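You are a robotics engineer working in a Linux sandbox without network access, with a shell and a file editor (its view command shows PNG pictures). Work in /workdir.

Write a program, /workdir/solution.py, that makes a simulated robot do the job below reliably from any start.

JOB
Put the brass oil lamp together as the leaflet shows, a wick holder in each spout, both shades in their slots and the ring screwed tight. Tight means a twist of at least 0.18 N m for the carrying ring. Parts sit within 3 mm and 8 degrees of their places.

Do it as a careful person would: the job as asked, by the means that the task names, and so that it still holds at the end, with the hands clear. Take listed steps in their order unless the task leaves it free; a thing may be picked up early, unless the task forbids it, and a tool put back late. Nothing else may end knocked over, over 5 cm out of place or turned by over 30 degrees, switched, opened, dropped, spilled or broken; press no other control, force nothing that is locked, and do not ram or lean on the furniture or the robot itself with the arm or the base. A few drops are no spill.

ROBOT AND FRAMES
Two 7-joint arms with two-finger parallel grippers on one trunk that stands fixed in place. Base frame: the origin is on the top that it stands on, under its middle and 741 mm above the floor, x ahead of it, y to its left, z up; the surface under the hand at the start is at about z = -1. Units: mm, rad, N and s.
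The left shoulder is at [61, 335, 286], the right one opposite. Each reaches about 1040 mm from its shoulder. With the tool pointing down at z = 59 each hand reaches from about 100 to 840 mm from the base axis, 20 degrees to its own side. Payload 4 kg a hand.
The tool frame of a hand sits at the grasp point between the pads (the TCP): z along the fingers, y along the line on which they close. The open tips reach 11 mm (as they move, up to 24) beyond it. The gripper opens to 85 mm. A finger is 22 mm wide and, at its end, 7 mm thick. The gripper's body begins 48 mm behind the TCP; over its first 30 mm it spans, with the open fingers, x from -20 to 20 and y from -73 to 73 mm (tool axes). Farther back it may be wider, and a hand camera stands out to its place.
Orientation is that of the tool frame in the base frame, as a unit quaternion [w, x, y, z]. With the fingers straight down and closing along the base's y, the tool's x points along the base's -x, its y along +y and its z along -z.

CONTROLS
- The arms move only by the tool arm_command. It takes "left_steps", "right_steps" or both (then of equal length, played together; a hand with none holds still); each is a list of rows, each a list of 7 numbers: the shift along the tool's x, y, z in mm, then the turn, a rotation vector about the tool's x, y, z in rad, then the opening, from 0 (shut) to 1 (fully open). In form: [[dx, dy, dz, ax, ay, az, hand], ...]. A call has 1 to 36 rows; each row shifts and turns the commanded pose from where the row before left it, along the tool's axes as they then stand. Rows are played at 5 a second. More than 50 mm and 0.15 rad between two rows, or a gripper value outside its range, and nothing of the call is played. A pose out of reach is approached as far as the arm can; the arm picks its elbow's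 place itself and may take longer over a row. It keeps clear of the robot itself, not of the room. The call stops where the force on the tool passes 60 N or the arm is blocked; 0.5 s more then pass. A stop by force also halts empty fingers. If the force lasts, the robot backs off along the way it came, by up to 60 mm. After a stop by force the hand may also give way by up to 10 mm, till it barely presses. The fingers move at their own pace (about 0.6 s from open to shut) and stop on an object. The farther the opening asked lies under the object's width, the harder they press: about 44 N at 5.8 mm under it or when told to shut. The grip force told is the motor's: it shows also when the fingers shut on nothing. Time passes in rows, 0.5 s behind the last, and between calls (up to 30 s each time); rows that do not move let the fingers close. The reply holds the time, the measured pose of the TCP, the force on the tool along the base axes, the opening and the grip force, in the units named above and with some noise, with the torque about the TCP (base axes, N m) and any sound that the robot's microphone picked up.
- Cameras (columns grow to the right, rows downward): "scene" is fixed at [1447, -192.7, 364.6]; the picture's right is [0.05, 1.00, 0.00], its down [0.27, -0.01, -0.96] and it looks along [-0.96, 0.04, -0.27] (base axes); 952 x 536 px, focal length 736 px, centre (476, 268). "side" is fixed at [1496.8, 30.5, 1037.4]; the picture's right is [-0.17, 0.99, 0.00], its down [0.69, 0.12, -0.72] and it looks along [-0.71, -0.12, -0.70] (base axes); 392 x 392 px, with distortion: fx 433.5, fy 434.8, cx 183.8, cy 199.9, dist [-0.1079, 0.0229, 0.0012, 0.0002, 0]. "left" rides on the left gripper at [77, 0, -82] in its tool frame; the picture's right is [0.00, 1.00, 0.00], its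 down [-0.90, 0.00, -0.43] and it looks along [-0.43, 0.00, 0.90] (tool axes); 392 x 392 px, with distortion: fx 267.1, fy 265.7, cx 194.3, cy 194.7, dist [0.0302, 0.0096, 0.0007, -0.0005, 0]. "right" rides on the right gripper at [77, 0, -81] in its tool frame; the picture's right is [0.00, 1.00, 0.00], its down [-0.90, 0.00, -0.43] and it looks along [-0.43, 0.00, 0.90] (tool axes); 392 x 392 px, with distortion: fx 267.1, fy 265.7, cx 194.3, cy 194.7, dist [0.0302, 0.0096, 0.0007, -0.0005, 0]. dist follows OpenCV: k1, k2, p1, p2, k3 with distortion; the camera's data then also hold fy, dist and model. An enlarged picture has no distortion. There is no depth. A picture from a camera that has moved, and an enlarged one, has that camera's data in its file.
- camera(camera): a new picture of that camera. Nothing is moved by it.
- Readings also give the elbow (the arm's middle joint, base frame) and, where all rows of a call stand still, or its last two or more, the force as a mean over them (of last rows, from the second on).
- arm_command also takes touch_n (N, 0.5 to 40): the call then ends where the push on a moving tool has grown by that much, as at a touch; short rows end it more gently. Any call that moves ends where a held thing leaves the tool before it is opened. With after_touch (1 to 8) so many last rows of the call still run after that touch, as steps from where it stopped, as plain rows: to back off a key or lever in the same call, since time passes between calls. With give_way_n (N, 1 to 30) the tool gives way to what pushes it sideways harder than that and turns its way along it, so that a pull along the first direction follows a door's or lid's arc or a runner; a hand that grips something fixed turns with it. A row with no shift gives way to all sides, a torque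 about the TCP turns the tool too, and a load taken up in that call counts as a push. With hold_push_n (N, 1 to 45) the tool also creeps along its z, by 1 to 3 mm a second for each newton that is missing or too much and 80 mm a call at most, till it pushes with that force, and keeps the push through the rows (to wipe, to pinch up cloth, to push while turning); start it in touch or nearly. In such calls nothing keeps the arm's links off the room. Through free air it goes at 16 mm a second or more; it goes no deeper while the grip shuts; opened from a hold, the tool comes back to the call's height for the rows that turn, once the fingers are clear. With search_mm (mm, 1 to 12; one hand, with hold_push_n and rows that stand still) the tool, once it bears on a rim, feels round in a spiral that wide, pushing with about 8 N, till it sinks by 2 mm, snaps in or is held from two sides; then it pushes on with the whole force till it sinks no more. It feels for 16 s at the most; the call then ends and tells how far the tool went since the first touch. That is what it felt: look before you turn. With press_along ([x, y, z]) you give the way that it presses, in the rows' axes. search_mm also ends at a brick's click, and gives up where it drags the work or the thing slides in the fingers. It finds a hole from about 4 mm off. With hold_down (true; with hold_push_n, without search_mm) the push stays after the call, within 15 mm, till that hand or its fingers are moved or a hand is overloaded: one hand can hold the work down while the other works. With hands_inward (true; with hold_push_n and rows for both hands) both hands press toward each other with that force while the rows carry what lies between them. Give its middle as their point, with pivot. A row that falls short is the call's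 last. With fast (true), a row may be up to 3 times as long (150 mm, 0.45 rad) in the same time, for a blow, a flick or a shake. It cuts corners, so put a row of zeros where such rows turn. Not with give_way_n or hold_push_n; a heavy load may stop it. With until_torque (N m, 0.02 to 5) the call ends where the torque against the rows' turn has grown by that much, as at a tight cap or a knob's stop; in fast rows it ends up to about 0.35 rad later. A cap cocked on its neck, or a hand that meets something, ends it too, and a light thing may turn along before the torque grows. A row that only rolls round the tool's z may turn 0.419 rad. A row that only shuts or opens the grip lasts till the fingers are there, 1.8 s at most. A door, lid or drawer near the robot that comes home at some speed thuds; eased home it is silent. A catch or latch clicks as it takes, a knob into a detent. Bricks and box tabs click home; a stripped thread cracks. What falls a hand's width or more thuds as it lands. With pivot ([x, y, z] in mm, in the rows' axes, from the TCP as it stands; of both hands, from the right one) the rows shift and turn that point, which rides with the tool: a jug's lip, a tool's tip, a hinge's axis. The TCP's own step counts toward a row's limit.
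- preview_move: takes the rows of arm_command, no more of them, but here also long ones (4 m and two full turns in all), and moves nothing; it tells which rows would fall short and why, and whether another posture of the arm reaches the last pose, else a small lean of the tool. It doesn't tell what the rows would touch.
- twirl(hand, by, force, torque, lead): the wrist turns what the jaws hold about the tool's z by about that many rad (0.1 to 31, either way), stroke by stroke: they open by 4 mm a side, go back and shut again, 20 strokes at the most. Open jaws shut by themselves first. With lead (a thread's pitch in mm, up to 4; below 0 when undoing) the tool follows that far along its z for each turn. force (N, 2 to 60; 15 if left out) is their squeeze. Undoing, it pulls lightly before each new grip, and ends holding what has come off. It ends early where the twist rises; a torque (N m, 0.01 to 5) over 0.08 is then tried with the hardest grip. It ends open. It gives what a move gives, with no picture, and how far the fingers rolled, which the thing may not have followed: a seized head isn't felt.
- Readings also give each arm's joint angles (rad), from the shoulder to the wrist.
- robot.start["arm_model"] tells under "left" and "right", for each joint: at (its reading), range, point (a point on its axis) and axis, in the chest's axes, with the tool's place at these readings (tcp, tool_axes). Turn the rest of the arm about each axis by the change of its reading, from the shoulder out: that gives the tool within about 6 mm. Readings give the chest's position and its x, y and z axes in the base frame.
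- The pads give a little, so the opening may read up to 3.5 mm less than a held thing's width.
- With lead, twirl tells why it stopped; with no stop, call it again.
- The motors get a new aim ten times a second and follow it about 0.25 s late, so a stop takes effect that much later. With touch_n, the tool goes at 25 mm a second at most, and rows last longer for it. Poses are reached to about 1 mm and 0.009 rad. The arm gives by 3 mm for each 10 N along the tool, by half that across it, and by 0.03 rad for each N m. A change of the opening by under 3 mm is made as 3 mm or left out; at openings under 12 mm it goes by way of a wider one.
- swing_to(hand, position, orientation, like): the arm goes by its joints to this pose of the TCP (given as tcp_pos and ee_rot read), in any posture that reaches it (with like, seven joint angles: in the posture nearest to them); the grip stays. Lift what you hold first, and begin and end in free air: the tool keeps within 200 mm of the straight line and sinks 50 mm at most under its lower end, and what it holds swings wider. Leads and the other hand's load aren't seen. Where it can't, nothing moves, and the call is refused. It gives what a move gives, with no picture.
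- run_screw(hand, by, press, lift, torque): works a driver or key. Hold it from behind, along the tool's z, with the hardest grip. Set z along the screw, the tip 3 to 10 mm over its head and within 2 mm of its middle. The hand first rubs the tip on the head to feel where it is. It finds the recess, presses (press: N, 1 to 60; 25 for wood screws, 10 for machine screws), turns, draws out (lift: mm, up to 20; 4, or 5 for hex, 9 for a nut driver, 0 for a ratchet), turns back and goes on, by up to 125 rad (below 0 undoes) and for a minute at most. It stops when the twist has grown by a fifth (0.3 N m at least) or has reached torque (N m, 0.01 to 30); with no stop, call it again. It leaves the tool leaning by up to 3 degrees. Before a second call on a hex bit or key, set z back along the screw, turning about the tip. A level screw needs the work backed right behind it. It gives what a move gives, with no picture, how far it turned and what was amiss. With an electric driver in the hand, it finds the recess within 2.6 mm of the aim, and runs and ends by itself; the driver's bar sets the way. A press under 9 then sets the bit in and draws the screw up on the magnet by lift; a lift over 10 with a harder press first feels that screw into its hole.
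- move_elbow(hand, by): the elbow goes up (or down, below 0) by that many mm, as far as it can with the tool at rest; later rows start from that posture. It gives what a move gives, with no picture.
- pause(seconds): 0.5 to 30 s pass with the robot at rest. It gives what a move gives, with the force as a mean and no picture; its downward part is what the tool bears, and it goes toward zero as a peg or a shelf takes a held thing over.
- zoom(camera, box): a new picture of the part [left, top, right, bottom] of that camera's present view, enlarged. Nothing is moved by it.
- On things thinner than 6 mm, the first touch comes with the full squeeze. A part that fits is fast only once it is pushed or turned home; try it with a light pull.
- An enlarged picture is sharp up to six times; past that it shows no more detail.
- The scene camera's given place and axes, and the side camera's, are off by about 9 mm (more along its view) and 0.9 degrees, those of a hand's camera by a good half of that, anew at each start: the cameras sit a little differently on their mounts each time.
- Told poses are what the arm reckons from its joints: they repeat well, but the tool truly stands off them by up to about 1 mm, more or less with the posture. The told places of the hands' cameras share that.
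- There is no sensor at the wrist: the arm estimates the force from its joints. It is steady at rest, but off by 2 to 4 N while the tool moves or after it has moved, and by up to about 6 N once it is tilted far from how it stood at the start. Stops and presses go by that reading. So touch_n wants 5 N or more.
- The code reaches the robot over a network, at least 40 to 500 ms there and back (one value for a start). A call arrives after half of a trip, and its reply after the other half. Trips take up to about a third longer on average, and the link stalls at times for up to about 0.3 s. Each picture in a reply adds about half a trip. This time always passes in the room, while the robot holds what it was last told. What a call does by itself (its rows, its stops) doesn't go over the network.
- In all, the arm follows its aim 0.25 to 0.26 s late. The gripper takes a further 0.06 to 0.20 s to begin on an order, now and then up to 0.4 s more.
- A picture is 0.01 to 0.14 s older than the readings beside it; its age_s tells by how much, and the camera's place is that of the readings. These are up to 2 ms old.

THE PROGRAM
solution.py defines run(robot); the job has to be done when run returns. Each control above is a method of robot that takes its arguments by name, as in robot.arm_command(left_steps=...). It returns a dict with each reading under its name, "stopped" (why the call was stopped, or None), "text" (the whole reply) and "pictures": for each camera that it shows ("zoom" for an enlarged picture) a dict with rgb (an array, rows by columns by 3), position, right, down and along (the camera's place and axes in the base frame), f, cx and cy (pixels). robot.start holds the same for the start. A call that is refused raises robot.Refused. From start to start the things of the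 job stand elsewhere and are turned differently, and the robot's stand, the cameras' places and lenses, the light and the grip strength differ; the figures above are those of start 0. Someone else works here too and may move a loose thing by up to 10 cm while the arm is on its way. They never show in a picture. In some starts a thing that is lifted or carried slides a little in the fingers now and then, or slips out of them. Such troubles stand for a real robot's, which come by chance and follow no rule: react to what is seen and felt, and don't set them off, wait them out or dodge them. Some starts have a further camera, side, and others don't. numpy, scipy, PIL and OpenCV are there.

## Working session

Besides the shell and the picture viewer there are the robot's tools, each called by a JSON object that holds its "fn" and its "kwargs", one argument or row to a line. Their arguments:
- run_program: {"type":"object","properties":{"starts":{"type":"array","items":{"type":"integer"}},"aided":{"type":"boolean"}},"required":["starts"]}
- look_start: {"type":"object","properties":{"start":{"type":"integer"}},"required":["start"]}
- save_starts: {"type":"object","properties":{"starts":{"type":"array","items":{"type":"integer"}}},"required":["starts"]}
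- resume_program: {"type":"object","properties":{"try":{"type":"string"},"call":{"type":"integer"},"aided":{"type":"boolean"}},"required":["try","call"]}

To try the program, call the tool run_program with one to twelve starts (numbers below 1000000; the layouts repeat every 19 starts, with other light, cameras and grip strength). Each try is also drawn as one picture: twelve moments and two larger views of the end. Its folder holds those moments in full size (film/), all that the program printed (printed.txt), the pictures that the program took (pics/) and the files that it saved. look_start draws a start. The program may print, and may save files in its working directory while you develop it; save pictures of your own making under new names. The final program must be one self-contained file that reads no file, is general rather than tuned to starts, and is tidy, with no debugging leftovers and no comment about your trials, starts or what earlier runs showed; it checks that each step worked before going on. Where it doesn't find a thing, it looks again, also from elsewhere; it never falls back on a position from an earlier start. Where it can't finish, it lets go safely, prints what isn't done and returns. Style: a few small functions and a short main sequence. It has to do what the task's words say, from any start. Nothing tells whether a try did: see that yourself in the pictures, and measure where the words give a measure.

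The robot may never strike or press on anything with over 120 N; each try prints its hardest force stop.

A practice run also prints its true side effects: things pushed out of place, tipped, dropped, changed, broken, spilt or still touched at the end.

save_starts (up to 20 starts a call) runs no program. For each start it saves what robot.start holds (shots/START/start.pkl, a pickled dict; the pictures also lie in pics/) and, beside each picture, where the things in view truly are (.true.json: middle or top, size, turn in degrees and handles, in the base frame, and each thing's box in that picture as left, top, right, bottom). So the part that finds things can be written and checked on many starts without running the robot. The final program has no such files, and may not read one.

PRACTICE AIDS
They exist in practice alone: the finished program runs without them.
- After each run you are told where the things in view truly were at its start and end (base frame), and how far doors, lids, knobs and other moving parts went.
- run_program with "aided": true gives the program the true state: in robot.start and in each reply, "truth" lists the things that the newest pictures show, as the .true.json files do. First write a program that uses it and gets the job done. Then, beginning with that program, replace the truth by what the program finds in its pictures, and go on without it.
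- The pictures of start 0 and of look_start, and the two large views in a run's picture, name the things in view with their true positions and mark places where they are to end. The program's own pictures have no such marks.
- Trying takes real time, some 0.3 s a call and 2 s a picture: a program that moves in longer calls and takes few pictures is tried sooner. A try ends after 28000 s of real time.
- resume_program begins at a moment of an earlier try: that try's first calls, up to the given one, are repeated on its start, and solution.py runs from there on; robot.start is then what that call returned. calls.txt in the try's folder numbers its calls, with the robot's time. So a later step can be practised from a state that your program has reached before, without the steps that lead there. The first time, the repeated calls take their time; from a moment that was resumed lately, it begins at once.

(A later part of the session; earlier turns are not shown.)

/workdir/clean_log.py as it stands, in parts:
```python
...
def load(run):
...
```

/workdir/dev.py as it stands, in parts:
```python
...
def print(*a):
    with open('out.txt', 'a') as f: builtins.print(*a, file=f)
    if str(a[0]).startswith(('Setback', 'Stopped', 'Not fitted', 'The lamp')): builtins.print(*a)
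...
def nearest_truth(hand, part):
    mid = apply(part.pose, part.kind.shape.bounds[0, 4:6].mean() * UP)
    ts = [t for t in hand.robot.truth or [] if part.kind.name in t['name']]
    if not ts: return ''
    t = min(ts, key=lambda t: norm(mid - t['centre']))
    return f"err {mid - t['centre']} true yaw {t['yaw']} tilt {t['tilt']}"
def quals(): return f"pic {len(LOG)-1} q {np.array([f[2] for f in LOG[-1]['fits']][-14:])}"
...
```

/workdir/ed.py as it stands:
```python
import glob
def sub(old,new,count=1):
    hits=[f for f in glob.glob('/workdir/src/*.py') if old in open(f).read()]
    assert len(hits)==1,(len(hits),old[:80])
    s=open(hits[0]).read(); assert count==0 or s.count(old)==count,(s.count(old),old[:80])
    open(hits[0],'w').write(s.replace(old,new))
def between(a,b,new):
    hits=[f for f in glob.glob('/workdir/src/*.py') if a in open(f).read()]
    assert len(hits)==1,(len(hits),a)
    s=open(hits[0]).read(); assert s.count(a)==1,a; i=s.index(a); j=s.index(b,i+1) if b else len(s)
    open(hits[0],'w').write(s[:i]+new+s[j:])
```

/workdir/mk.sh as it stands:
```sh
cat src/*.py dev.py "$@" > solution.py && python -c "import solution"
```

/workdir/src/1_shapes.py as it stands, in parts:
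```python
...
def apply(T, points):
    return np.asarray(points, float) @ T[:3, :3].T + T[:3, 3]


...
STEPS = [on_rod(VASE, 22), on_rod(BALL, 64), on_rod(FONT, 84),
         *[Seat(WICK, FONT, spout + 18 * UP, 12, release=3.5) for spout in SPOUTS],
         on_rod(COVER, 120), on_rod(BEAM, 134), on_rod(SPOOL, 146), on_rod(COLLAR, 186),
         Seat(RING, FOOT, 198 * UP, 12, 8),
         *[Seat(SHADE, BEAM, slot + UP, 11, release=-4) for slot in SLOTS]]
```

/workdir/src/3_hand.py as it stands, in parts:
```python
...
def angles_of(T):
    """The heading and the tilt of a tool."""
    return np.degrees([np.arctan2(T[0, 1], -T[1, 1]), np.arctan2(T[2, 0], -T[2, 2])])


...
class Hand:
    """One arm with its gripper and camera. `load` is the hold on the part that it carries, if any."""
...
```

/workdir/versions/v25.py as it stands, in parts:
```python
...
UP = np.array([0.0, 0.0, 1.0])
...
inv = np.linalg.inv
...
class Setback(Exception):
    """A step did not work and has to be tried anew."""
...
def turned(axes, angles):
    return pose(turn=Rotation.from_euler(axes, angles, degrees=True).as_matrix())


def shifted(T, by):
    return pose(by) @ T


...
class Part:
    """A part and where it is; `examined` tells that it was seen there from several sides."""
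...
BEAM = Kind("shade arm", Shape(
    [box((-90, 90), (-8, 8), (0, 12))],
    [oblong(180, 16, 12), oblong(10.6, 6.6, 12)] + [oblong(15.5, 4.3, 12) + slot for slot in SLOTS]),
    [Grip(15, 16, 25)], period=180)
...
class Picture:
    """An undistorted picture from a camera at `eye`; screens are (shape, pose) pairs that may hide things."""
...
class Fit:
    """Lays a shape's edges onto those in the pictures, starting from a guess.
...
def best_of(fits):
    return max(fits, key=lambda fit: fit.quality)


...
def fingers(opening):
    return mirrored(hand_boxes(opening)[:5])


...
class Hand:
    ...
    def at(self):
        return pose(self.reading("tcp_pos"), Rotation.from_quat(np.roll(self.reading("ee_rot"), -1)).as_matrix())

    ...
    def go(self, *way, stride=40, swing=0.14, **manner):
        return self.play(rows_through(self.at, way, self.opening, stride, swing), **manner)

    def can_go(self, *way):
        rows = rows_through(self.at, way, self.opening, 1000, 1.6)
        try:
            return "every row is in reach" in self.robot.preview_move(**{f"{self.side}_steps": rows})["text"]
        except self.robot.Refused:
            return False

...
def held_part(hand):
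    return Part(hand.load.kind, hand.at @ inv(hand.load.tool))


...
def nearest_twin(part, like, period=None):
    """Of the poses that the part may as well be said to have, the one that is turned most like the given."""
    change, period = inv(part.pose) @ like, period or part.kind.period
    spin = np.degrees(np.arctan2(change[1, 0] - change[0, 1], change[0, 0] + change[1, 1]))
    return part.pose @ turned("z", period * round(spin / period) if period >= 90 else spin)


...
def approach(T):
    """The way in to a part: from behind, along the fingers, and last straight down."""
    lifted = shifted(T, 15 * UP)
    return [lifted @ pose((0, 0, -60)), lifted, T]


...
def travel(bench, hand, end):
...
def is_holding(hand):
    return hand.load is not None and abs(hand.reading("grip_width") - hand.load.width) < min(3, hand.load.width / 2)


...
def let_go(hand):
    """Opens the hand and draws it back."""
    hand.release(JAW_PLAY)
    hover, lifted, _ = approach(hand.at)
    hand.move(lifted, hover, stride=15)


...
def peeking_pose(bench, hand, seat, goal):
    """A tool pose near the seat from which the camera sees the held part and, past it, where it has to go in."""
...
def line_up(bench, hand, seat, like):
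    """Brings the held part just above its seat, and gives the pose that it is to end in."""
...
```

View /workdir/runs/039_start93/probe.png

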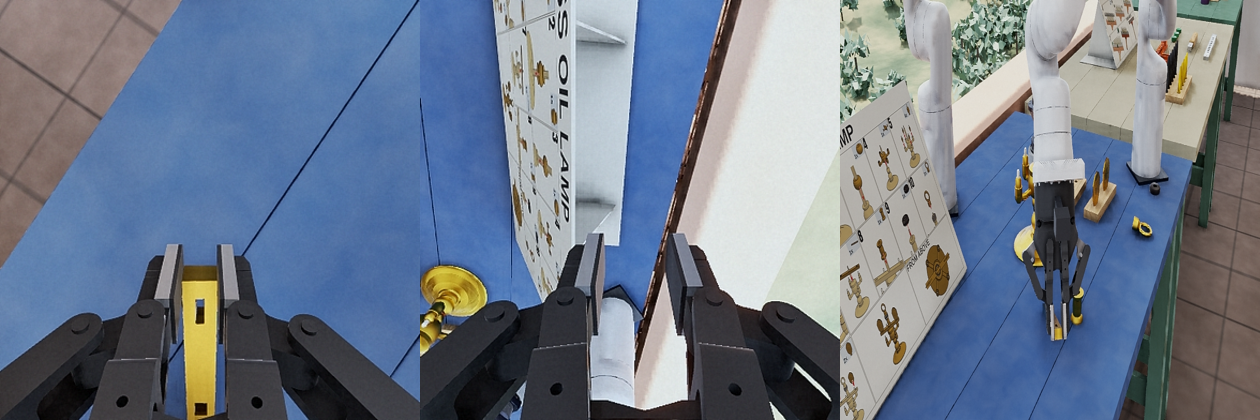

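```bash
cd /workdir && cmp solution.py versions/v25.py; cat ih.py; echo ----; cat dev.py | head -80; echo ----; cat inject.py | head -60; ls runs/*/log.pkl | wc -l; sed -n '/^class Scene/,/def strangers/p' src/2_vision.py
```

```text
"""in-hand stats: python ih.py RUNGLOB"""
import sys,re,glob,numpy as np,collections
np.set_printoptions(precision=1,suppress=True,linewidth=200)
V=lambda s:np.array(s.split(),float); D=collections.defaultdict(list)
for f in sorted(glob.glob(f'runs/{sys.argv[1]}/out.txt')):
    first=False
    for l in open(f):
        if l.startswith('=='): k=l[3:l.index('[')].strip()
        if l.startswith('   plan '): m=re.findall(r'\[([^\]]*)\]',l); h,t=np.radians(V(m[1]))
        if l.startswith('   took') and 'err' in l: e0=V(re.search(r'err \[([^\]]*)',l)[1]); first=True
        if l.startswith('   in hand') and first and 'err' in l:
            first=False; m=re.findall(r'\[([^\]]*)\]',l); mv,rot,e=map(V,m[:3])
            up=mv[0]*np.sin(t)-mv[2]*np.cos(t); fw=mv[0]*np.cos(t)+mv[2]*np.sin(t); ef=e[0]*np.cos(h)+e[1]*np.sin(h)
            slip=e[2]-up-e0[2]; D[k].append([e[2],ef,slip]); tilt=int(re.search(r'tilt (\d+)',l)[1])
            if abs(slip)>2.5 or 2<tilt<80 or abs(ef)>2.2: print(f[5:-8],k,'true drop %.1f fit up %.1f fw %.1f errz %.1f errfw %.1f'%(slip,up,fw,e[2],ef),'tilt',tilt,'rot',rot,re.search(r'pic \d+',l)[0],'q',V(m[3]).max())
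for k,v in D.items(): v=np.array(v); print(k,len(v),'errz,errfw,drop mean',v.mean(0),'sd',v.std(0))
----


import pickle, time, builtins, traceback
import warnings; warnings.simplefilter("ignore")
np.set_printoptions(precision=2, suppress=True, linewidth=200)
LOG, T0 = [], time.time()
def print(*a):
    with open('out.txt', 'a') as f: builtins.print(*a, file=f)
    if str(a[0]).startswith(('Setback', 'Stopped', 'Not fitted', 'The lamp')): builtins.print(*a)
def show(T): return f"{T[:3,3]} {Rotation.from_matrix(T[:3,:3]).as_euler('ZYX',degrees=True)}"
_picture = Hand.picture
def picture(self, *a, **k):
    p = _picture(self, *a, **k); p.n = len(LOG)
    LOG.append(dict(png=cv2.imencode('.png', p.rgb.astype(np.uint8))[1], f=p.f, cx=p.centre[0]+.5, cy=p.centre[1]+.5, eye=p.eye, at=self.at, side=self.side,
                    w=float(self.reading('grip_width')), q=self.reading('joint angles'), tag=traceback.extract_stack()[-2].name, t=self.reply['t'], fits=[], truth=self.robot.truth))
    return p
Hand.picture = picture
class Spy:
    def __init__(s, robot): s.robot, s.start, s.Refused, s.n, s.truth = robot, robot.start, robot.Refused, 0, None
    def __getattr__(s, name):
        def call(**k):
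            s.n += 1
            try: r = getattr(s.robot, name)(**k)
            except s.Refused as e: print(f'#{s.n}', name, 'REFUSED', str(e)[:200]); raise
            if name == 'zoom': s.truth = r.get('truth')
            elif name == 'preview_move':
                if 'every row is in reach' not in r['text']: print(f'#{s.n} preview', len(list(k.values())[0]), r['text'][:230].replace('\n', ' '))
            else:
                h = k.get('hand') or ('left' if 'left_steps' in k else 'right')
                ex = [l[:260] for l in r['text'].split('\n') if not l.startswith(('t:', 'left_', 'right_', 'chest', 'hardest', 'stops so')) and 'joints allow' not in l]
                T = pose(r[h+'_tcp_pos'], Rotation.from_quat(np.roll(r[h+'_ee_rot'], -1)).as_matrix())
                who = [f.name for f in traceback.extract_stack()[:-1] if f.name not in ('play', 'go', 'move')][-1]
                print(f'#{s.n} t{r["t"]}', who, h[0], show(T), 'w', r[h+'_grip_width'], 'F', r[h+'_ft_force'], 'Mz', r[h+'_moment'][2], 'q', np.round(r[h+'_joint angles'], 1), *ex)
            return r
        return call
_run = run
def run(robot):
    try: _run(Spy(robot))
    except Exception: print(traceback.format_exc()); builtins.print(traceback.format_exc()[-150:])
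    finally:
        pickle.dump(LOG, open('log.pkl', 'wb')); print('real', round(time.time()-T0), 'cpu', round(time.process_time()))
_Fit = Fit.__init__
def _fit(self, shape, guess, pictures, *a, **k):
    _Fit(self, shape, guess, pictures, *a, **k)
    name = next((n for n, v in globals().items() if v is shape or isinstance(v, Kind) and v.shape is shape), None)
    if hasattr(pictures[0], 'n'): LOG[pictures[0].n]['fits'].append((name, self.pose, self.quality, guess))
Fit.__init__ = _fit
def safe(f, *a):
    try: return f and f(*a)
    except Exception as e: print('   hook error', repr(e))
def hook(name, before=None, after=None):
    f = globals()[name]
    def g(*a, **k):
        s = safe(before, *a)
        try: r = f(*a, **k)
        except Setback as e: print('   !!', name, e); raise
        safe(after, r, s, *a)
        return r
    globals()[name] = g
def nearest_truth(hand, part):
    mid = apply(part.pose, part.kind.shape.bounds[0, 4:6].mean() * UP)
    ts = [t for t in hand.robot.truth or [] if part.kind.name in t['name']]
    if not ts: return ''
    t = min(ts, key=lambda t: norm(mid - t['centre']))
    return f"err {mid - t['centre']} true yaw {t['yaw']} tilt {t['tilt']}"
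def quals(): return f"pic {len(LOG)-1} q {np.array([f[2] for f in LOG[-1]['fits']][-14:])}"
hook('survey', after=lambda r, s, b, h, *a: print('   table', round(b.table, 1), 'foot', b.foot and show(b.foot.pose), 'puzzles', np.round(b.puzzles).tolist(), 'missing', [k.name for k in KINDS if b.missing(k)], [(p.kind.name[:5], *p.middle[:2].round().astype(int).tolist(), round(lean_of(p.pose))) for p in b.loose]))
hook('advance', before=lambda b, h, seat: print('==', seat.kind.name, show(b.spare(seat.kind)[0].pose), 'cpu', round(time.process_time()), 'call', h[0].robot.n))
hook('examine', after=lambda r, s, b, h, k, p: print('   examined', k.name, p, b.loose[-1].examined and show(b.loose[-1].pose), nearest_truth(h[0], b.loose[-1]), 'pic', len(LOG) - 1))
hook('locate', after=lambda r, s, k, sc, *a: print('   located', len(sc), round(r[0], 2), show(r[1].pose)))
hook('pose_in_seat', after=lambda r, s, b, h, seat: print('   sits', seat.kind.name, r is not None, show(inv(b.fitted[seat].pose) @ max(LOG[-1]['fits'], key=lambda f: f[2])[1]), nearest_truth(h, b.fitted[seat]), quals()))
hook('feel_table', before=lambda b, h: b.table, after=lambda r, s, b, h: print('   felt table', round(s, 1), '->', round(b.table, 1)))
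hook('release_twist', after=lambda r, s, h: print('   twist', round(r, 2)))
hook('screw_tight', after=lambda r, s, h: print('   tight', r))
hook('set_out', before=lambda b, h, o: print('   plans', len(o)), after=lambda r, s, *a: r and print('   plan', r.part.kind.name, 'fit' if r.seat else 'aside', round(r.cost), r.hand.side, 'take', angles_of(r.start @ r.hold.tool), 'leave', angles_of(r.goal @ r.hold.tool), 'w', r.hold.width, inv(r.hold.tool)[:3, 3]))
hook('take', after=lambda r, s, b, plan: print('   took', show(plan.start), nearest_truth(plan.hand, Part(plan.part.kind, plan.start)), quals()))
def _inhand(r, s, b, hand):
    m = hand.load.kind.shape.middle; A, B = inv(s), inv(hand.load.tool)
    print('   in hand moved', apply(B, m) - apply(A, m), Rotation.from_matrix(B[:3, :3] @ A[:3, :3].T).as_rotvec(degrees=True), nearest_truth(hand, held_part(hand)), quals())
hook('look_in_hand', before=lambda b, hand: hand.load.tool, after=_inhand)
----

# practice only: lets parts fall after the lift, to exercise the recovery
_go, DROPPED = Hand.go, []
def go(self, *way, **k):
    global DICE
    if k.get('stride') == 12 and self.load:
        if 'DICE' not in globals(): DICE = np.random.default_rng(int(abs(self.robot.start['pictures']['scene']['position'][0]) * 100) + SEED)
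        kind = self.load.kind
        if DROPPED.count(kind) < {SHADE: 3, WICK: 2}.get(kind, 1) and held_part(self).is_upright() and DICE.random() < CHANCE.get(kind.name, 0.0) and kind is not BEAM_ON_EDGE:
            DROPPED.append(kind); u = DICE.uniform(0.4, 1); T = way[0] * (1 - u) + way[1] * u
            if kind is BEAM and DICE.random() < 0.7 and T[1, 3] > -290 and T[0, 3] < 700: T = T @ inv(self.load.tool) @ turned('x', 50) @ self.load.tool
            if self.can_go(way[0], T):
                _go(self, way[0], T, **k); print('   INJECT', kind.name)
                self.set_opening(self.load.width + 5); self.stay(2); self.set_opening(0)
                return False
    return _go(self, *way, **k)
Hand.go = go
SEED, CHANCE = 1, {'shade': 1, 'wick holder': 0.2}
124
class Scene:
    """A picture of the table. `votes` is 1 where a part may be, -1 where none is and 0 where it cannot tell."""

    def __init__(self, picture, table):
        self.picture, self.table = picture, table
        self.scale = picture.scale_at(picture.point_at(picture.size / 2, table))
        self.hidden = grown(np.pad(picture.mask(picture.screens)[1:-1, 1:-1], 1, constant_values=True), 2)
        bulk = large(opened(picture.colours.pale, 1), 800 * self.scale ** 2)
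        ground = large(picture.colours.table | grown(bulk, 1), 130 * self.scale ** 2)
        self.votes = np.where(self.hidden, 0, np.where(opened(~ground, 1), 1, -1)).astype(np.float32)

    def covered_by(self, parts):
        return grown(self.picture.mask([part.solid for part in parts]), 1.5 + 3 * self.scale)

    def lacks(self, part):
        """Whether the bare table shows at the part's place."""
        mask = opened(self.picture.mask([part.solid]), 2)
        bare = self.picture.colours.table & ~self.hidden
        return (self.covered_by([part]) & ~bare).sum() < 0.3 * mask.sum()

    def suspects(self):
        """The patches that have a part's size and lie on the table or on wood."""
        colours = self.picture.colours
        for patch in patches(self.votes > 0, 70 * self.scale ** 2):
            area, around = patch.sum() / self.scale ** 2, grown(patch, 2 + 3 * self.scale) & (self.votes < 0)
            stout = area < 3000 and opened(patch, 5 * self.scale).any()
            if area < 60000 and (stout or colours.brass[patch].sum() > 25 * self.scale ** 2):
                if (colours.table | colours.wood)[around].sum() > 0.5 * around.sum():
                    yield patch

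    def is_cut(self, part):
        return (self.covered_by([part]) & self.hidden).any()

    def place_of(self, patch, height):
        return self.picture.point_at(np.argwhere(patch).mean(0)[::-1], height)

    def coarse_votes(self):
        shrink = COARSE / self.scale
        return np.pad(cv2.resize(self.votes, None, fx=shrink, fy=shrink, interpolation=cv2.INTER_AREA), (100, 102))

    def likeness(self, part, votes, low, high):
        """How well the part's outline suits the coarse votes, with its middle slid to each pixel from low to high."""
        centred = [self.picture.project(apply(part.pose, piece)) - self.picture.project(part.middle)
                   for piece in part.kind.shape.pieces]
        clouds = [np.clip(cloud * COARSE / self.scale, -90, 90) for cloud in centred]
        half = abs(np.vstack(clouds)).max(0).astype(int) + 5
        mask = np.zeros(2 * half[::-1] + 1, np.uint8)
        fill(mask, [cloud + half for cloud in clouds])
        (left, top), (right, bottom) = low - half + 100, high + half + 101
        return cv2.matchTemplate(votes[top:bottom, left:right], stencil(mask > 0, COARSE), cv2.TM_CCORR)

    def moved_to(self, part, pixel):
        """The part at its height, with its middle at a coarse pixel."""
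        return part.moved_to(self.picture.point_at((pixel + 0.5) * self.scale / COARSE - 0.5, part.middle[2]))

    def slide(self, part, votes, pixels):
        """Slides a resting part over the coarse pixels of a patch; gives the best score and the part there."""
        scores = self.likeness(self.moved_to(part, pixels.mean(0)), votes, pixels.min(0), pixels.max(0))
        _, score, _, best = cv2.minMaxLoc(scores)
        return score, self.moved_to(part, pixels.min(0) + best)

    def rate(self, kind, fit):
        """How well a fitted part matches the picture, from 0 to 1."""
        weights = stencil(self.picture.mask([(kind.shape, fit.pose)]), self.scale)
        agreement = (weights * self.votes).sum() / max(abs(weights * self.votes).sum(), 0.75)
        return 0.6 * agreement + 0.4 * fit.quality

    def match(self, kind, guess):
        """Fits a resting part to the picture; gives how well it matches, and the part."""
        if lean_of(guess) > 20:
            axes, spread = np.eye(3), (1, 1, 5)
        else:
            axes, spread = guess[:3, :3], (3, 1, 4) if kind is SHADE else (0.01, 0.01, 5 * (kind.period > 90))
        fit = Fit(kind.shape, guess, [self.picture], (2.5, 2.5, 0.3, *spread), axes)
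        part = Part(kind, fit.pose)
        return self.picture.has_colour_of(part) * self.rate(kind, fit) - 0.02 * (lean_of(guess) > 5), part

    def judge(self, part):
        """The best match of a part near its pose, or in one that looks much the same."""
        kind, guesses = part.kind, [part.pose]
        if kind is WICK and not part.is_upright():
            guesses = [self.picture.right_way_round(part.pose)]
        elif kind is SHADE and part.is_upright():
            plumb = pose(part.middle) @ turned("z", yaw_of(part.pose))
            guesses = [plumb @ turned("x", lean) @ pose(-kind.shape.middle) for lean in (0, 0, 0, -11, -11, 11, 11)]
        match, part = max((self.match(kind, guess) for guess in guesses), key=first)
        if kind is FONT:
            part.pose = max(part.pose, part.pose @ turned("z", 90),
                            key=lambda T: Fit(FONT_HOLE, T, [self.picture], [0.2] * 6).quality)
        return match, part

    def identify(self, patch, kinds):
        """The part that best explains a patch or a good share of it, if any does."""
        votes = self.coarse_votes()
        pixels = (np.argwhere(patch)[::1 + patch.sum() // 300, ::-1] * COARSE / self.scale).astype(int)
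        span = norm(np.ptp(pixels, axis=0)) / COARSE
        tried = [max((self.slide(Part(kind, T), votes, pixels) for T in kind.resting(lean, self.table)), key=first)
                 for kind in kinds if span > 0.7 * kind.shape.radius for lean in kind.leans]
        judged = [self.judge(part) for score, part in tried if score > max(0.4, max(tried, key=first)[0] - 0.25)]
        found = [(match + 0.3 * self.picture.mask([part.solid])[patch].mean(), part) for match, part in judged
                 if match > 0.66 and (part.kind.shape.radius > 50 or not self.is_cut(part))]
        return max(found, key=first, default=(0, None))[1]

    def strangers(self, known):
```

```bash
cd /workdir && cat > ih4.py <<'EOF'
import warnings; warnings.simplefilter('ignore')
import sys,glob,pickle,collections
sys.path.insert(0,'versions')
from v25 import *
from multiprocessing import Pool
def work(f):
    out=[]; qs=[]
    for e in pickle.load(open(f,'rb')):
        if e.get('tag')=='look_in_hand' and e['fits']:
            name=e['fits'][0][0]; best=max(e['fits'],key=lambda x:x[2]); qs.append((name,best[2]))
            if name in('BEAM','FONT'):
                kind=globals()[name]
                p=Picture(dict(rgb=cv2.imdecode(e['png'],1),f=e['f'],cx=e['cx'],cy=e['cy']),e['eye'],[(fingers(e['w']),e['at'])])
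                axes=e['at'][:3,:3]; fw=np.cross(axes[:,1],UP); fw*=np.sign(fw@axes[:,0])
                def q(T): return max(Fit(kind.shape,shifted(T,-s*UP),[p],(4,1,4,2,6,2),axes).quality for s in (0,0,7,14))
                row=[best[2]]+[q(shifted(best[1],d*fw)) for d in (-72,-40,-20,20,40,72)]+[q(e['at']@turned('y',a)@inv(e['at'])@best[1]) for a in(-25,25)]
                out.append((name,f,row))
    return out,qs
fs=[f for f in sorted(glob.glob('runs/*/log.pkl')) if int(f[5:8])>=20][-40:]
with Pool(4) as P: R=P.map(work,fs)
np.set_printoptions(precision=2,suppress=True,linewidth=200)
Q=collections.defaultdict(list)
for o,qs in R:
    for n,q in qs: Q[n].append(q)
for n,v in Q.items(): print(n,len(v),np.percentile(v,[0,2,10,50]))
for n in('BEAM','FONT'):
    A=np.array([r for o,_ in R for m,f,r in o if m==n]); print(n,len(A)); print(np.percentile(A,[0,10,50,90,100],axis=0))
EOF
nproc; time timeout 550 python ih4.py
```

```text
2
VASE 58 [0.91 0.92 0.93 0.95]
BALL 40 [0.84 0.85 0.86 0.89]
FONT 44 [0.83 0.88 0.9  0.93]
WICK 196 [0.48 0.8  0.82 0.88]
COVER 29 [0.85 0.87 0.89 0.91]
BEAM 34 [0.9  0.91 0.94 0.99]
SPOOL 27 [0.77 0.78 0.8  0.84]
COLLAR 28 [0.73 0.74 0.74 0.82]
RING 80 [0.76 0.83 0.86 0.89]
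SHADE 36 [0.67 0.72 0.81 0.87]
BEAM 34
[[0.9  0.58 0.49 0.61 0.66 0.53 0.6  0.53 0.57]
 [0.94 0.62 0.52 0.67 0.68 0.55 0.65 0.58 0.62]
 [0.99 0.67 0.55 0.77 0.76 0.61 0.77 0.72 0.77]
 [1.   0.8  0.6  0.84 0.84 0.69 0.86 0.87 0.91]
 [1.   0.85 0.62 0.88 0.86 0.73 0.93 0.99 0.98]]
FONT 44
[[0.83 0.3  0.16 0.24 0.26 0.17 0.18 0.52 0.49]
 [0.9  0.38 0.23 0.26 0.29 0.18 0.27 0.56 0.53]
 [0.93 0.48 0.32 0.33 0.35 0.24 0.45 0.59 0.57]
 [0.95 0.57 0.39 0.37 0.47 0.29 0.66 0.79 0.62]
 [0.97 0.75 0.43 0.46 0.62 0.37 0.69 0.92 0.77]]
real	4m4.091s
user	6m53.264s
sys	0m2.452s
```

```bash
cd /workdir && python - <<'EOF'
from ed import sub
sub('''def take(bench, plan):
''','''def has_slid(hand):
    """Whether the held shade arm has run along its length between the pads, which the opening does not tell."""
    picture, part = hand.picture(), held_part(hand)
    return best_of(Fit(*part.solid, [picture], (4, 1, 4, 2, 4, 2), hand.at[:3, :3]) for _ in range(8)).quality < 0.72


def take(bench, plan):
''')
sub('hand.go(lifted, grasp, stride=5, touch_n=8)','hand.go(lifted, grasp, stride=2.5, touch_n=8)')
sub('''        raise Setback(f"the {part.kind.name} is not in the hand")
''','''        raise Setback(f"the {part.kind.name} is not in the hand")
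    if part.kind is BEAM and has_slid(hand):
        hand.go(lifted, grasp, stride=2.5, touch_n=8)
        let_go(hand)
        raise Setback(f"the {part.kind.name} has slid in the fingers")
''')
EOF
cat src/*.py > versions/v26.py; diff versions/v25.py versions/v26.py; sed -n 655,662p runs/037_start93/calls.txt; sed -n 694,700p runs/037_start93/calls.txt; sed -n 733,739p runs/037_start93/calls.txt
cat > solution.py <<'EOF'
def run(robot):
    print("\n".join(l for l in robot.start["text"].split("\n") if not l.startswith(("right", "chest"))))
EOF
```

```text
1491a1492,1497
> def has_slid(hand):
>     """Whether the held shade arm has run along its length between the pads, which the opening does not tell."""
>     picture, part = hand.picture(), held_part(hand)
>     return best_of(Fit(*part.solid, [picture], (4, 1, 4, 2, 4, 2), hand.at[:3, :3]) for _ in range(8)).quality < 0.72
> 
> 
1507c1513
<     if not (hand.can_go(grasp) and hand.go(lifted, grasp, stride=5, touch_n=8)):
---
>     if not (hand.can_go(grasp) and hand.go(lifted, grasp, stride=2.5, touch_n=8)):
1520a1527,1530
>     if part.kind is BEAM and has_slid(hand):
>         hand.go(lifted, grasp, stride=2.5, touch_n=8)
>         let_go(hand)
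>         raise Setback(f"the {part.kind.name} has slid in the fingers")
655 942.2 s zoom
656 942.5 s preview_move
657 943.8 s arm_command
658 943.9 s preview_move
659 946.3 s arm_command
660 946.5 s preview_move
661 948.9 s arm_command
662 949.0 s preview_move
694 1005.2 s zoom
695 1005.5 s preview_move
696 1006.8 s arm_command
697 1006.9 s preview_move
698 1009.6 s arm_command
699 1009.7 s preview_move
700 1011.6 s arm_command
733 1069.1 s zoom
734 1069.5 s preview_move
735 1070.7 s arm_command
736 1070.8 s preview_move
737 1073.4 s arm_command
738 1073.5 s preview_move
739 1075.3 s arm_command
```

{"fn": "resume_program", "kwargs": {
  "try": "037_start93",
  "call": 698
}}

```text
start 93: the program ran to its end; ended at 1010 s after 0 calls; force stops 6, the hardest at 92 N; side effects: lamp stand is still touched; picture: runs/040_start93/film.png
truly, at the start (base frame, mm): lamp foot middle [270.0, -77.0, 98.0], turned 159.0 degrees; vase turning middle [361.0, -193.0, 14.0], turned -48.0 degrees; ball turning middle [423.0, -156.0, 3.0], turned 62.0 degrees; oil font middle [643.0, -335.0, 11.0], turned 124.0 degrees; wick holder middle [39.0, 229.0, 12.0], turned 168.0 degrees; wick holder middle [413.0, -51.0, 12.0], turned -90.0 degrees; wick holder middle [153.0, 221.0, 12.0], turned 96.0 degrees; wick holder middle [336.0, 182.0, 12.0], turned 4.0 degrees; font cover middle [491.0, -242.0, 0.0], turned 45.0 degrees; shade arm middle [642.0, -120.0, -1.0], turned -6.0 degrees; lamp shade middle [191.0, 111.0, 33.0], turned 136.0 degrees; lamp shade middle [139.0, 161.0, 33.0], turned 136.0 degrees; spool turning middle [485.0, -37.0, 13.0], turned -138.0 degrees; wooden collar middle [152.0, 318.0, -1.0], turned -70.0 degrees; carrying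 ring middle [291.0, 213.0, 1.0], turned 146.0 degrees; oil lamp leaflet middle [424.0, -469.0, 126.0], turned 146.0 degrees
truly, at the end (base frame, mm): lamp foot middle [244.0, -73.0, 98.0], turned 160.0 degrees; vase turning middle [244.0, -73.0, 36.0], turned -39.0 degrees; ball turning middle [244.0, -74.0, 67.0], turned 69.0 degrees; oil font middle [244.0, -73.0, 95.0], turned 154.0 degrees; wick holder middle [204.0, 61.0, 1.0], turned -28.0 degrees; wick holder middle [186.0, -93.0, 114.0], turned -83.0 degrees; wick holder middle [263.0, -132.0, 114.0], turned 116.0 degrees; wick holder middle [224.0, -15.0, 114.0], turned 6.0 degrees; font cover middle [243.0, -73.0, 120.0], turned 50.0 degrees; shade arm middle [244.0, -73.0, 133.0], turned 159.0 degrees; lamp shade middle [191.0, 111.0, 33.0], turned 136.0 degrees; lamp shade middle [139.0, 161.0, 33.0], turned 136.0 degrees; spool turning middle [518.0, -36.0, 13.0], turned -81.0 degrees; wooden collar middle [152.0, 318.0, -1.0], turned -70.0 degrees; carrying ring middle [291.0, 213.0, 1.0], turned 146.0 degrees; wick board middle [133.0, 44.0, 1.0], turned 140.0 degrees
t: 1009.6
left_tcp_pos: [380.7, 559.9, 380.4]
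left_ee_rot: [0.001, 0.966, 0.257, 0.001]
left_ft_force: [1.5, 0.7, 0.4]
left_moment: [-0.1, 0.17, 0.03]
left_grip_width: 85.2
left_grip_force: 0.0
left_joint angles: [-0.66, 0.192, -0.04, 1.408, 0.005, 1.539, 0.099]
left_elbow: [120.1, 383.1, 699.1]
stops so far: 6, the hardest at 92 N
stopped in row 10 (right hand): the force on the tool changed by as much as was asked; the commanded pose now lies on the row's line, as far along as the tool got
```

```bash
cd /workdir && cp versions/v25.py solution.py
```

```text
(no output)
```

```bash
cd /workdir && cat > solution.py <<'EOF'
def run(robot):
    print("\n".join(l for l in robot.start["text"].split("\n") if l.startswith(("t:", "stop", "left_tcp"))))
EOF
```

```text
(no output)
```

{"fn": "resume_program", "kwargs": {
  "try": "037_start93",
  "call": 421
}}

```text
start 93: the program ran to its end; ended at 561 s after 0 calls; force stops 6, the hardest at 92 N; side effects: lamp arm is still touched; picture: runs/041_start93/film.png
truly, at the start (base frame, mm): lamp foot middle [270.0, -77.0, 98.0], turned 159.0 degrees; vase turning middle [361.0, -193.0, 14.0], turned -48.0 degrees; ball turning middle [423.0, -156.0, 3.0], turned 62.0 degrees; oil font middle [643.0, -335.0, 11.0], turned 124.0 degrees; wick holder middle [39.0, 229.0, 12.0], turned 168.0 degrees; wick holder middle [413.0, -51.0, 12.0], turned -90.0 degrees; wick holder middle [153.0, 221.0, 12.0], turned 96.0 degrees; wick holder middle [336.0, 182.0, 12.0], turned 4.0 degrees; font cover middle [491.0, -242.0, 0.0], turned 45.0 degrees; shade arm middle [642.0, -120.0, -1.0], turned -6.0 degrees; lamp shade middle [191.0, 111.0, 33.0], turned 136.0 degrees; lamp shade middle [139.0, 161.0, 33.0], turned 136.0 degrees; spool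 turning middle [485.0, -37.0, 13.0], turned -138.0 degrees; wooden collar middle [152.0, 318.0, -1.0], turned -70.0 degrees; carrying ring middle [291.0, 213.0, 1.0], turned 146.0 degrees; oil lamp leaflet middle [424.0, -469.0, 126.0], turned 146.0 degrees
truly, at the end (base frame, mm): lamp foot middle [244.0, -73.0, 98.0], turned 160.0 degrees; vase turning middle [244.0, -73.0, 36.0], turned -39.0 degrees; ball turning middle [244.0, -74.0, 67.0], turned 69.0 degrees; oil font middle [244.0, -73.0, 95.0], turned 154.0 degrees; wick holder middle [186.0, -93.0, 114.0], turned -83.0 degrees; wick holder middle [263.0, -132.0, 114.0], turned 116.0 degrees; font cover middle [243.0, -73.0, 120.0], turned 50.0 degrees; shade arm middle [664.0, -108.0, 40.0], turned 162.0 degrees; lamp shade middle [191.0, 111.0, 33.0], turned 136.0 degrees; lamp shade middle [139.0, 161.0, 33.0], turned 136.0 degrees; spool turning middle [518.0, -36.0, 13.0], turned -81.0 degrees; wooden collar middle [152.0, 318.0, -1.0], turned -70.0 degrees; carrying ring middle [291.0, 213.0, 1.0], turned 146.0 degrees; oil lamp leaflet middle [424.0, -469.0, 126.0], turned 146.0 degrees
t: 561.0
left_tcp_pos: [592.0, -85.1, 30.6]
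stops so far: 6, the hardest at 92 N
```

```bash
cd /workdir && cp versions/v25.py solution.py && python - <<'EOF'
from ed import sub
sub('''def has_slid(hand):
    """Whether the held shade arm has run along its length between the pads, which the opening does not tell."""
    picture, part = hand.picture(), held_part(hand)
    return best_of(Fit(*part.solid, [picture], (4, 1, 4, 2, 4, 2), hand.at[:3, :3]) for _ in range(8)).quality < 0.72
''','''def is_seen_in_hand(hand):
    picture, part = hand.picture(), held_part(hand)
    return best_of(Fit(*part.solid, [picture], (4, 1, 4, 2, 4, 2), hand.at[:3, :3]) for _ in range(8)).quality > 0.72


def check_slide(bench, plan):
    """Puts the shade arm back, by feel, if it has slid far along its length; the opening does not tell that."""
    hand, (hover, lifted, grasp) = plan.hand, approach(plan.grasp)
    if plan.part.kind is BEAM and is_holding(hand) and not is_seen_in_hand(hand):
        travel(bench, hand, shifted(hover, (hand.at - hover)[2, 3] * UP))
        hand.go(lifted, grasp, stride=5, touch_n=8)
        let_go(hand)
        raise Setback("the shade arm has slid in the fingers")
''')
sub('hand.can_go(grasp) and hand.go(lifted, grasp, stride=2.5, touch_n=8)','hand.can_go(grasp) and hand.go(lifted, grasp, stride=5, touch_n=8)')
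sub('''    if part.kind is BEAM and has_slid(hand):
        hand.go(lifted, grasp, stride=2.5, touch_n=8)
        let_go(hand)
        raise Setback(f"the {part.kind.name} has slid in the fingers")
    bench.failed_grasps.pop()
''','''    bench.failed_grasps.pop()
    check_slide(bench, plan)
''')
sub('''def line_up(bench, hand, seat, like):
    """Brings the held part just above its seat, and gives the pose that it is to end in."""
    goal = nearest_twin(Part(seat.kind, bench.goal(seat)), like)
    travel(bench, hand, peeking_pose(bench, hand, seat, goal))
''','''def line_up(bench, plan):
    """Brings the held part just above its seat, and gives the pose that it is to end in."""
    hand, seat = plan.hand, plan.seat
    goal = nearest_twin(Part(seat.kind, bench.goal(seat)), plan.goal)
    travel(bench, hand, peeking_pose(bench, hand, seat, goal))
    check_slide(bench, plan)
''')
sub('line_up(bench, hand, seat, plan.goal)','line_up(bench, plan)')
EOF
cat src/*.py > versions/v26.py; diff versions/v25.py versions/v26.py | grep -c '^[<>]'; sed -n '81,200p' dev.py
```

```text
24
hook('look_at_seat', before=lambda b, h, seat: b.goal(seat), after=lambda r, s, b, h, seat: print('   seat', show(b.goal(seat)), 'moved', (b.goal(seat) - s)[:2, 3], round(angle_between(s, b.goal(seat)), 1), nearest_truth(h, b.carrier(seat)), quals()))
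hook('slide_home', after=lambda r, s, hand, seat, goal, sp: print('   home', r, (held_part(hand).pose - goal)[:3, 3]))
hook('track_shade', before=lambda hand: hand.load.tool, after=lambda r, s, hand: _inhand(r, s, None, hand))
```

```bash
cd /workdir && cat > inj_beam.py <<'EOF'

# practice only: grips the shade arm off its middle, to exercise check_slide
STEPS[:] = [s for s in STEPS if s.kind is BEAM]
OFFSETS = [(84, 0), (-84, 0), (45, 0), (-45, 0), (72, 0), (-72, 0), (-86, 1), (86, 1), (0, 0)]
STATE = {}
_take2, _open2, _check2, _seen2 = take, Hand.set_opening, check_slide, is_seen_in_hand
def take(bench, plan):
    STATE.clear()
    if plan.part.kind is BEAM and plan.seat: STATE.update(plan=plan, armed=True)
    _take2(bench, plan)
def set_opening(self, opening):
    if opening == 0 and STATE.pop('armed', False):
        if not OFFSETS: raise KeyError('done')
        d, STATE['skip'] = OFFSETS.pop(0); plan = STATE['plan']
        fw = apply(turned('z', angles_of(self.at)[0]), (d, 0, 0)); print('   INJECT', d, STATE['skip'])
        self.go(shifted(self.at, fw), stride=15)
        STATE['start'] = plan.start; plan.start = shifted(plan.start, fw)
    _open2(self, opening)
Hand.set_opening = set_opening
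def check_slide(bench, plan):
    if 'start' in STATE: plan.start = STATE.pop('start')
    if not STATE.pop('skip', 0): _check2(bench, plan)
def is_seen_in_hand(hand):
    r = _seen2(hand); print('   SEEN', r, quals(), nearest_truth(hand, held_part(hand))); return r
EOF
sh mk.sh inj_beam.py && echo ok
```

```text
ok
```

{"fn": "run_program", "kwargs": {
  "starts": [93,84,87],
  "aided": true
}}

```text
start 93: the program ran to its end; ended at 602 s after 496 calls; force stops 0; side effects: none; picture: runs/042_start93/film.png
truly, at the start (base frame, mm): lamp foot middle [270.0, -77.0, 98.0], turned 159.0 degrees; vase turning middle [361.0, -193.0, 14.0], turned -48.0 degrees; ball turning middle [423.0, -156.0, 3.0], turned 62.0 degrees; oil font middle [643.0, -335.0, 11.0], turned 124.0 degrees; wick holder middle [39.0, 229.0, 12.0], turned 168.0 degrees; wick holder middle [413.0, -51.0, 12.0], turned -90.0 degrees; wick holder middle [153.0, 221.0, 12.0], turned 96.0 degrees; wick holder middle [336.0, 182.0, 12.0], turned 4.0 degrees; font cover middle [491.0, -242.0, 0.0], turned 45.0 degrees; shade arm middle [642.0, -120.0, -1.0], turned -6.0 degrees; lamp shade middle [191.0, 111.0, 33.0], turned 136.0 degrees; lamp shade middle [139.0, 161.0, 33.0], turned 136.0 degrees; spool turning middle [485.0, -37.0, 13.0], turned -138.0 degrees; wooden collar middle [152.0, 318.0, -1.0], turned -70.0 degrees; carrying ring middle [291.0, 213.0, 1.0], turned 146.0 degrees; oil lamp leaflet middle [424.0, -469.0, 126.0], turned 146.0 degrees
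truly, at the end (base frame, mm): lamp foot middle [222.0, -78.0, 98.0], turned 171.0 degrees; vase turning middle [361.0, -193.0, 14.0], turned -48.0 degrees; ball turning middle [423.0, -156.0, 3.0], turned 62.0 degrees; oil font middle [643.0, -335.0, 11.0], turned 124.0 degrees; wick holder middle [39.0, 229.0, 12.0], turned 168.0 degrees; wick holder middle [413.0, -51.0, 12.0], turned -90.0 degrees; wick holder middle [153.0, 221.0, 12.0], turned 96.0 degrees; wick holder middle [336.0, 182.0, 12.0], turned 4.0 degrees; font cover middle [491.0, -242.0, 0.0], turned 45.0 degrees; shade arm middle [400.0, 70.0, -1.0], turned -105.0 degrees; lamp shade middle [139.0, 161.0, 33.0], turned 136.0 degrees; spool turning middle [485.0, -37.0, 13.0], turned -138.0 degrees; wooden collar middle [152.0, 318.0, -1.0], turned -70.0 degrees; carrying ring middle [291.0, 213.0, 1.0], turned 146.0 degrees; shade block middle [165.0, 136.0, 1.0], turned 136.0 degrees; wick board middle [129.0, 47.0, 1.0], turned 138.0 degrees
Setback: the shade arm has slid in the fingers.
Setback: the shade arm has slid in the fingers.
Setback: the shade arm has slid in the fingers.
Setback: the shade arm has slid in the fingers.
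Setback: the shade arm has slid in the fingers.
Setback: the shade arm has slid in the fingers.
Setback: the shade arm has slid in the fingers.
Setback: the shade arm has slid in the fingers.
Setback: the lamp is not where it was.
 File "solution.py", line 1949, in set_opening
    if not OFFSETS: raise KeyError('done')
                    ^^^^^^^^^^^^^^^^^^^^^^
KeyError: 'done'

start 84: the program ran to its end; ended at 2541 s after 1679 calls; force stops 0; side effects: none; picture: runs/042_start84/film.png
truly, at the start (base frame, mm): lamp foot middle [402.0, -162.0, 96.0], turned 32.0 degrees; vase turning middle [278.0, -62.0, 12.0], turned -128.0 degrees; ball turning middle [236.0, 174.0, 1.0], turned 150.0 degrees; oil font middle [548.0, -296.0, 9.0], turned 167.0 degrees; wick holder middle [448.0, 46.0, 10.0], turned -101.0 degrees; wick holder middle [73.0, -4.0, 10.0], turned -162.0 degrees; wick holder middle [415.0, 104.0, 10.0], turned -1.0 degrees; wick holder middle [293.0, -251.0, 10.0], turned 12.0 degrees; font cover middle [533.0, -58.0, -2.0], turned -14.0 degrees; shade arm middle [682.0, -465.0, -3.0], turned -29.0 degrees; lamp shade middle [230.0, 23.0, 31.0], turned 116.0 degrees; lamp shade middle [198.0, 88.0, 31.0], turned 116.0 degrees; spool turning middle [420.0, -3.0, 11.0], turned -171.0 degrees; wooden collar middle [371.0, 79.0, -3.0], turned -60.0 degrees; carrying ring middle [295.0, 123.0, -1.0], turned -29.0 degrees; oil lamp leaflet middle [349.0, -548.0, 124.0], turned 142.0 degrees
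truly, at the end (base frame, mm): lamp foot middle [380.0, -242.0, 96.0], turned 31.0 degrees; vase turning middle [278.0, -62.0, 12.0], turned -128.0 degrees; ball turning middle [236.0, 174.0, 1.0], turned 150.0 degrees; oil font middle [562.0, -281.0, 9.0], turned 84.0 degrees; wick holder middle [448.0, 46.0, 10.0], turned -101.0 degrees; wick holder middle [73.0, -4.0, 10.0], turned -162.0 degrees; wick holder middle [415.0, 104.0, 10.0], turned -1.0 degrees; wick holder middle [293.0, -251.0, 10.0], turned 12.0 degrees; font cover middle [533.0, -58.0, -2.0], turned -14.0 degrees; shade arm middle [380.0, -242.0, 19.0], turned 30.0 degrees; lamp shade middle [230.0, 23.0, 31.0], turned 116.0 degrees; lamp shade middle [198.0, 88.0, 31.0], turned 116.0 degrees; spool turning middle [420.0, -3.0, 11.0], turned -171.0 degrees; wooden collar middle [371.0, 79.0, -3.0], turned -60.0 degrees; carrying ring middle [295.0, 123.0, -1.0], turned -29.0 degrees; oil lamp leaflet middle [348.0, -548.0, 124.0], turned 142.0 degrees
Setback: the shade arm has slid in the fingers.
Setback: the shade arm has slid in the fingers.
Setback: the shade arm has slid in the fingers.
Setback: the shade arm has slid in the fingers.
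Setback: the shade arm has slid in the fingers.
Setback: the shade arm has slid in the fingers.
Setback: the shade arm has slid in the fingers.
Setback: the shade arm has slid in the fingers.
Setback: the shade arm does not sit in its place.
Not fitted: shade arm.

start 87: the program ran to its end; ended at 1232 s after 1106 calls; force stops 0; side effects: none; picture: runs/042_start87/film.png
truly, at the start (base frame, mm): lamp foot middle [360.0, -185.0, 95.0], turned -44.0 degrees; vase turning middle [521.0, -54.0, 11.0], turned -6.0 degrees; ball turning middle [307.0, 127.0, 0.0], turned -48.0 degrees; oil font middle [568.0, -262.0, 8.0], turned 118.0 degrees; wick holder middle [152.0, 226.0, 9.0], turned 129.0 degrees; wick holder middle [409.0, -41.0, 9.0], turned 172.0 degrees; wick holder middle [232.0, 194.0, 9.0], turned 138.0 degrees; wick holder middle [365.0, 164.0, 9.0], turned 34.0 degrees; font cover middle [622.0, -156.0, -3.0], turned -131.0 degrees; shade arm middle [745.0, -184.0, -4.0], turned 139.0 degrees; lamp shade middle [229.0, 90.0, 30.0], turned 151.0 degrees; lamp shade middle [166.0, 125.0, 30.0], turned 151.0 degrees; spool turning middle [301.0, -39.0, 10.0], turned -33.0 degrees; wooden collar middle [172.0, -174.0, -4.0], turned 138.0 degrees; carrying ring middle [388.0, 97.0, -2.0], turned 2.0 degrees; oil lamp leaflet middle [523.0, -511.0, 123.0], turned 140.0 degrees
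truly, at the end (base frame, mm): lamp foot middle [360.0, -184.0, 95.0], turned -44.0 degrees; vase turning middle [413.0, -67.0, 11.0], turned 25.0 degrees; ball turning middle [307.0, 127.0, 0.0], turned -48.0 degrees; oil font middle [397.0, -282.0, 8.0], turned 108.0 degrees; wick holder middle [152.0, 226.0, 9.0], turned 129.0 degrees; wick holder middle [380.0, -34.0, -2.0], turned -103.0 degrees; wick holder middle [232.0, 194.0, 9.0], turned 138.0 degrees; wick holder middle [365.0, 164.0, 9.0], turned 34.0 degrees; font cover middle [622.0, -156.0, -3.0], turned -131.0 degrees; shade arm middle [359.0, -184.0, 18.0], turned 131.0 degrees; lamp shade middle [229.0, 90.0, 30.0], turned 151.0 degrees; lamp shade middle [166.0, 125.0, 30.0], turned 151.0 degrees; spool turning middle [301.0, -39.0, 10.0], turned -33.0 degrees; wooden collar middle [172.0, -174.0, -4.0], turned 138.0 degrees; carrying ring middle [388.0, 97.0, -2.0], turned 2.0 degrees; oil lamp leaflet middle [517.0, -521.0, 123.0], turned 143.0 degrees
Setback: the shade arm has slid in the fingers.
Setback: the shade arm has slid in the fingers.
Setback: the shade arm has slid in the fingers.
Setback: the shade arm is not in the hand.
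Setback: the shade arm has slid in the fingers.
Setback: the shade arm has slid in the fingers.
Setback: the shade arm has slid in the fingers.
Setback: the shade arm has slid in the fingers.
Setback: the shade arm does not sit in its place.
The lamp is put together.
```

```bash
cd /workdir && cp versions/v25.py solution.py; for d in $(ls -d runs/042_*); do echo "#### $d"; grep -E "INJECT|SEEN|Setback|thud|stops so|Error" $d/out.txt | sed -E 's/q \[([0-9.]+ +){5}/q [/; s/^(#[0-9]+ t[0-9.]+ [a-z_]+).*(heard.*)/\1 \2/' | cut -c1-130; done
```

```text
#### runs/042_start84
   INJECT 84 0
   SEEN False pic 43 q [0.3  0.25 0.31] err [ 68.58 -37.61  33.13] true yaw -28.0 tilt 24
Setback: the shade arm has slid in the fingers.
   INJECT -84 0
   SEEN False pic 50 q [0.43 0.43 0.58] err [-67.    35.68  32.48] true yaw -28.0 tilt 24
Setback: the shade arm has slid in the fingers.
   INJECT 45 0
   SEEN False pic 57 q [0.4  0.42 0.41] err [ 41.42 -21.7    0.27] true yaw -28.0 tilt 0
Setback: the shade arm has slid in the fingers.
   INJECT -45 0
   SEEN False pic 93 q [0.55 0.52 0.56] err [-37.96  20.86  -1.25] true yaw -28.0 tilt 0
Setback: the shade arm has slid in the fingers.
   INJECT 72 0
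   SEEN False pic 100 q [0.28 0.28 0.29] err [ 57.79 -29.67  30.87] true yaw -28.0 tilt 24
Setback: the shade arm has slid in the fingers.
   INJECT -72 0
   SEEN False pic 106 q [0.54 0.57 0.52] err [-55.39  31.38  28.76] true yaw -29.0 tilt 26
Setback: the shade arm has slid in the fingers.
   INJECT -86 1
   SEEN False pic 143 q [0.42 0.53 0.53] err [21.04  9.71 80.55] true yaw -156.0 tilt 75
Setback: the shade arm has slid in the fingers.
   INJECT 86 1
   SEEN False pic 148 q [0.35 0.51 0.5 ] err [-19.96  -7.53  85.24] true yaw -158.0 tilt 77
Setback: the shade arm has slid in the fingers.
   INJECT 0 0
   SEEN True pic 156 q [0.96 0.95 0.95] err [ 0.23  0.04 -1.29] true yaw -27.0 tilt 0
   SEEN True pic 157 q [0.96 0.96 0.95] err [ 1.68  1.23 -0.47] true yaw 23.0 tilt 0
#482 t732.1 stay heard: thud
Setback: the shade arm does not sit in its place.
#### runs/042_start87
   INJECT 84 0
   SEEN False pic 39 q [0.28 0.3  0.28] err [ 58.86 -50.39  32.63] true yaw 139.0 tilt 24
Setback: the shade arm has slid in the fingers.
   INJECT -84 0
   SEEN False pic 46 q [0.63 0.62 0.61] err [-63.45  55.34   0.14] true yaw 139.0 tilt 1
Setback: the shade arm has slid in the fingers.
   INJECT 45 0
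   SEEN False pic 52 q [0.43 0.42 0.42] err [ 34.79 -30.85  -0.37] true yaw 139.0 tilt 0
Setback: the shade arm has slid in the fingers.
   INJECT -45 0
Setback: the shade arm is not in the hand.
   INJECT 72 0
   SEEN False pic 86 q [0.4  0.38 0.36] err [ 42.56 -49.73  28.5 ] true yaw 132.0 tilt 22
Setback: the shade arm has slid in the fingers.
   INJECT -72 0
   SEEN False pic 93 q [0.48 0.48 0.5 ] err [-47.71  52.51   0.61] true yaw 131.0 tilt 1
Setback: the shade arm has slid in the fingers.
   INJECT -86 1
   SEEN False pic 124 q [0.53 0.42 0.48] err [-5.47 47.5  69.41] true yaw 98.0 tilt 56
Setback: the shade arm has slid in the fingers.
   INJECT 86 1
   SEEN False pic 139 q [0.5  0.48 0.43] err [  4.72 -34.47  77.49] true yaw 98.0 tilt 69
Setback: the shade arm has slid in the fingers.
   INJECT 0 0
   SEEN True pic 151 q [1. 1. 1.] err [-0.7  -1.34 -0.34] true yaw 132.0 tilt 0
   SEEN True pic 152 q [0.97 0.97 0.97] err [-1.   -0.82 -0.71] true yaw 97.0 tilt 0
#511 t548.6 stay heard: thud
Setback: the shade arm does not sit in its place.
#### runs/042_start93
   INJECT 84 0
   SEEN False pic 34 q [0.27 0.31 0.31] err [78.   -8.04 33.23] true yaw -6.0 tilt 24
Setback: the shade arm has slid in the fingers.
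   INJECT -84 0
   SEEN False pic 40 q [0.61 0.44 0.61] err [-74.9    7.04  31.99] true yaw -6.0 tilt 24
Setback: the shade arm has slid in the fingers.
   INJECT 45 0
   SEEN False pic 46 q [0.45 0.46 0.45] err [45.26 -4.73 -0.59] true yaw -6.0 tilt 1
Setback: the shade arm has slid in the fingers.
   INJECT -45 0
   SEEN False pic 62 q [0.65 0.59 0.63] err [-44.68   4.02  -0.4 ] true yaw -6.0 tilt 0
Setback: the shade arm has slid in the fingers.
   INJECT 72 0
   SEEN False pic 67 q [0.3  0.27 0.39] err [64.2  -6.56 33.46] true yaw -6.0 tilt 25
Setback: the shade arm has slid in the fingers.
   INJECT -72 0
   SEEN False pic 72 q [0.4  0.45 0.42] err [-62.7    5.57  31.02] true yaw -6.0 tilt 27
Setback: the shade arm has slid in the fingers.
   INJECT -86 1
   SEEN False pic 89 q [0.56 0.54 0.55] err [-33.26  15.13  74.15] true yaw -23.0 tilt 66
Setback: the shade arm has slid in the fingers.
   INJECT 86 1
   SEEN False pic 95 q [0.34 0.37 0.36] err [ 40.44 -17.43  69.3 ] true yaw -23.0 tilt 59
Setback: the shade arm has slid in the fingers.
   INJECT 0 0
   SEEN True pic 101 q [0.99 0.99 0.98] err [ 0.94  1.13 -1.14] true yaw -6.0 tilt 0
   SEEN True pic 102 q [0.99 0.99 0.92] err [ 0.38  0.19 -0.8 ] true yaw -23.0 tilt 0
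Setback: the lamp is not where it was.
    if not OFFSETS: raise KeyError('done')
KeyError: 'done'
```

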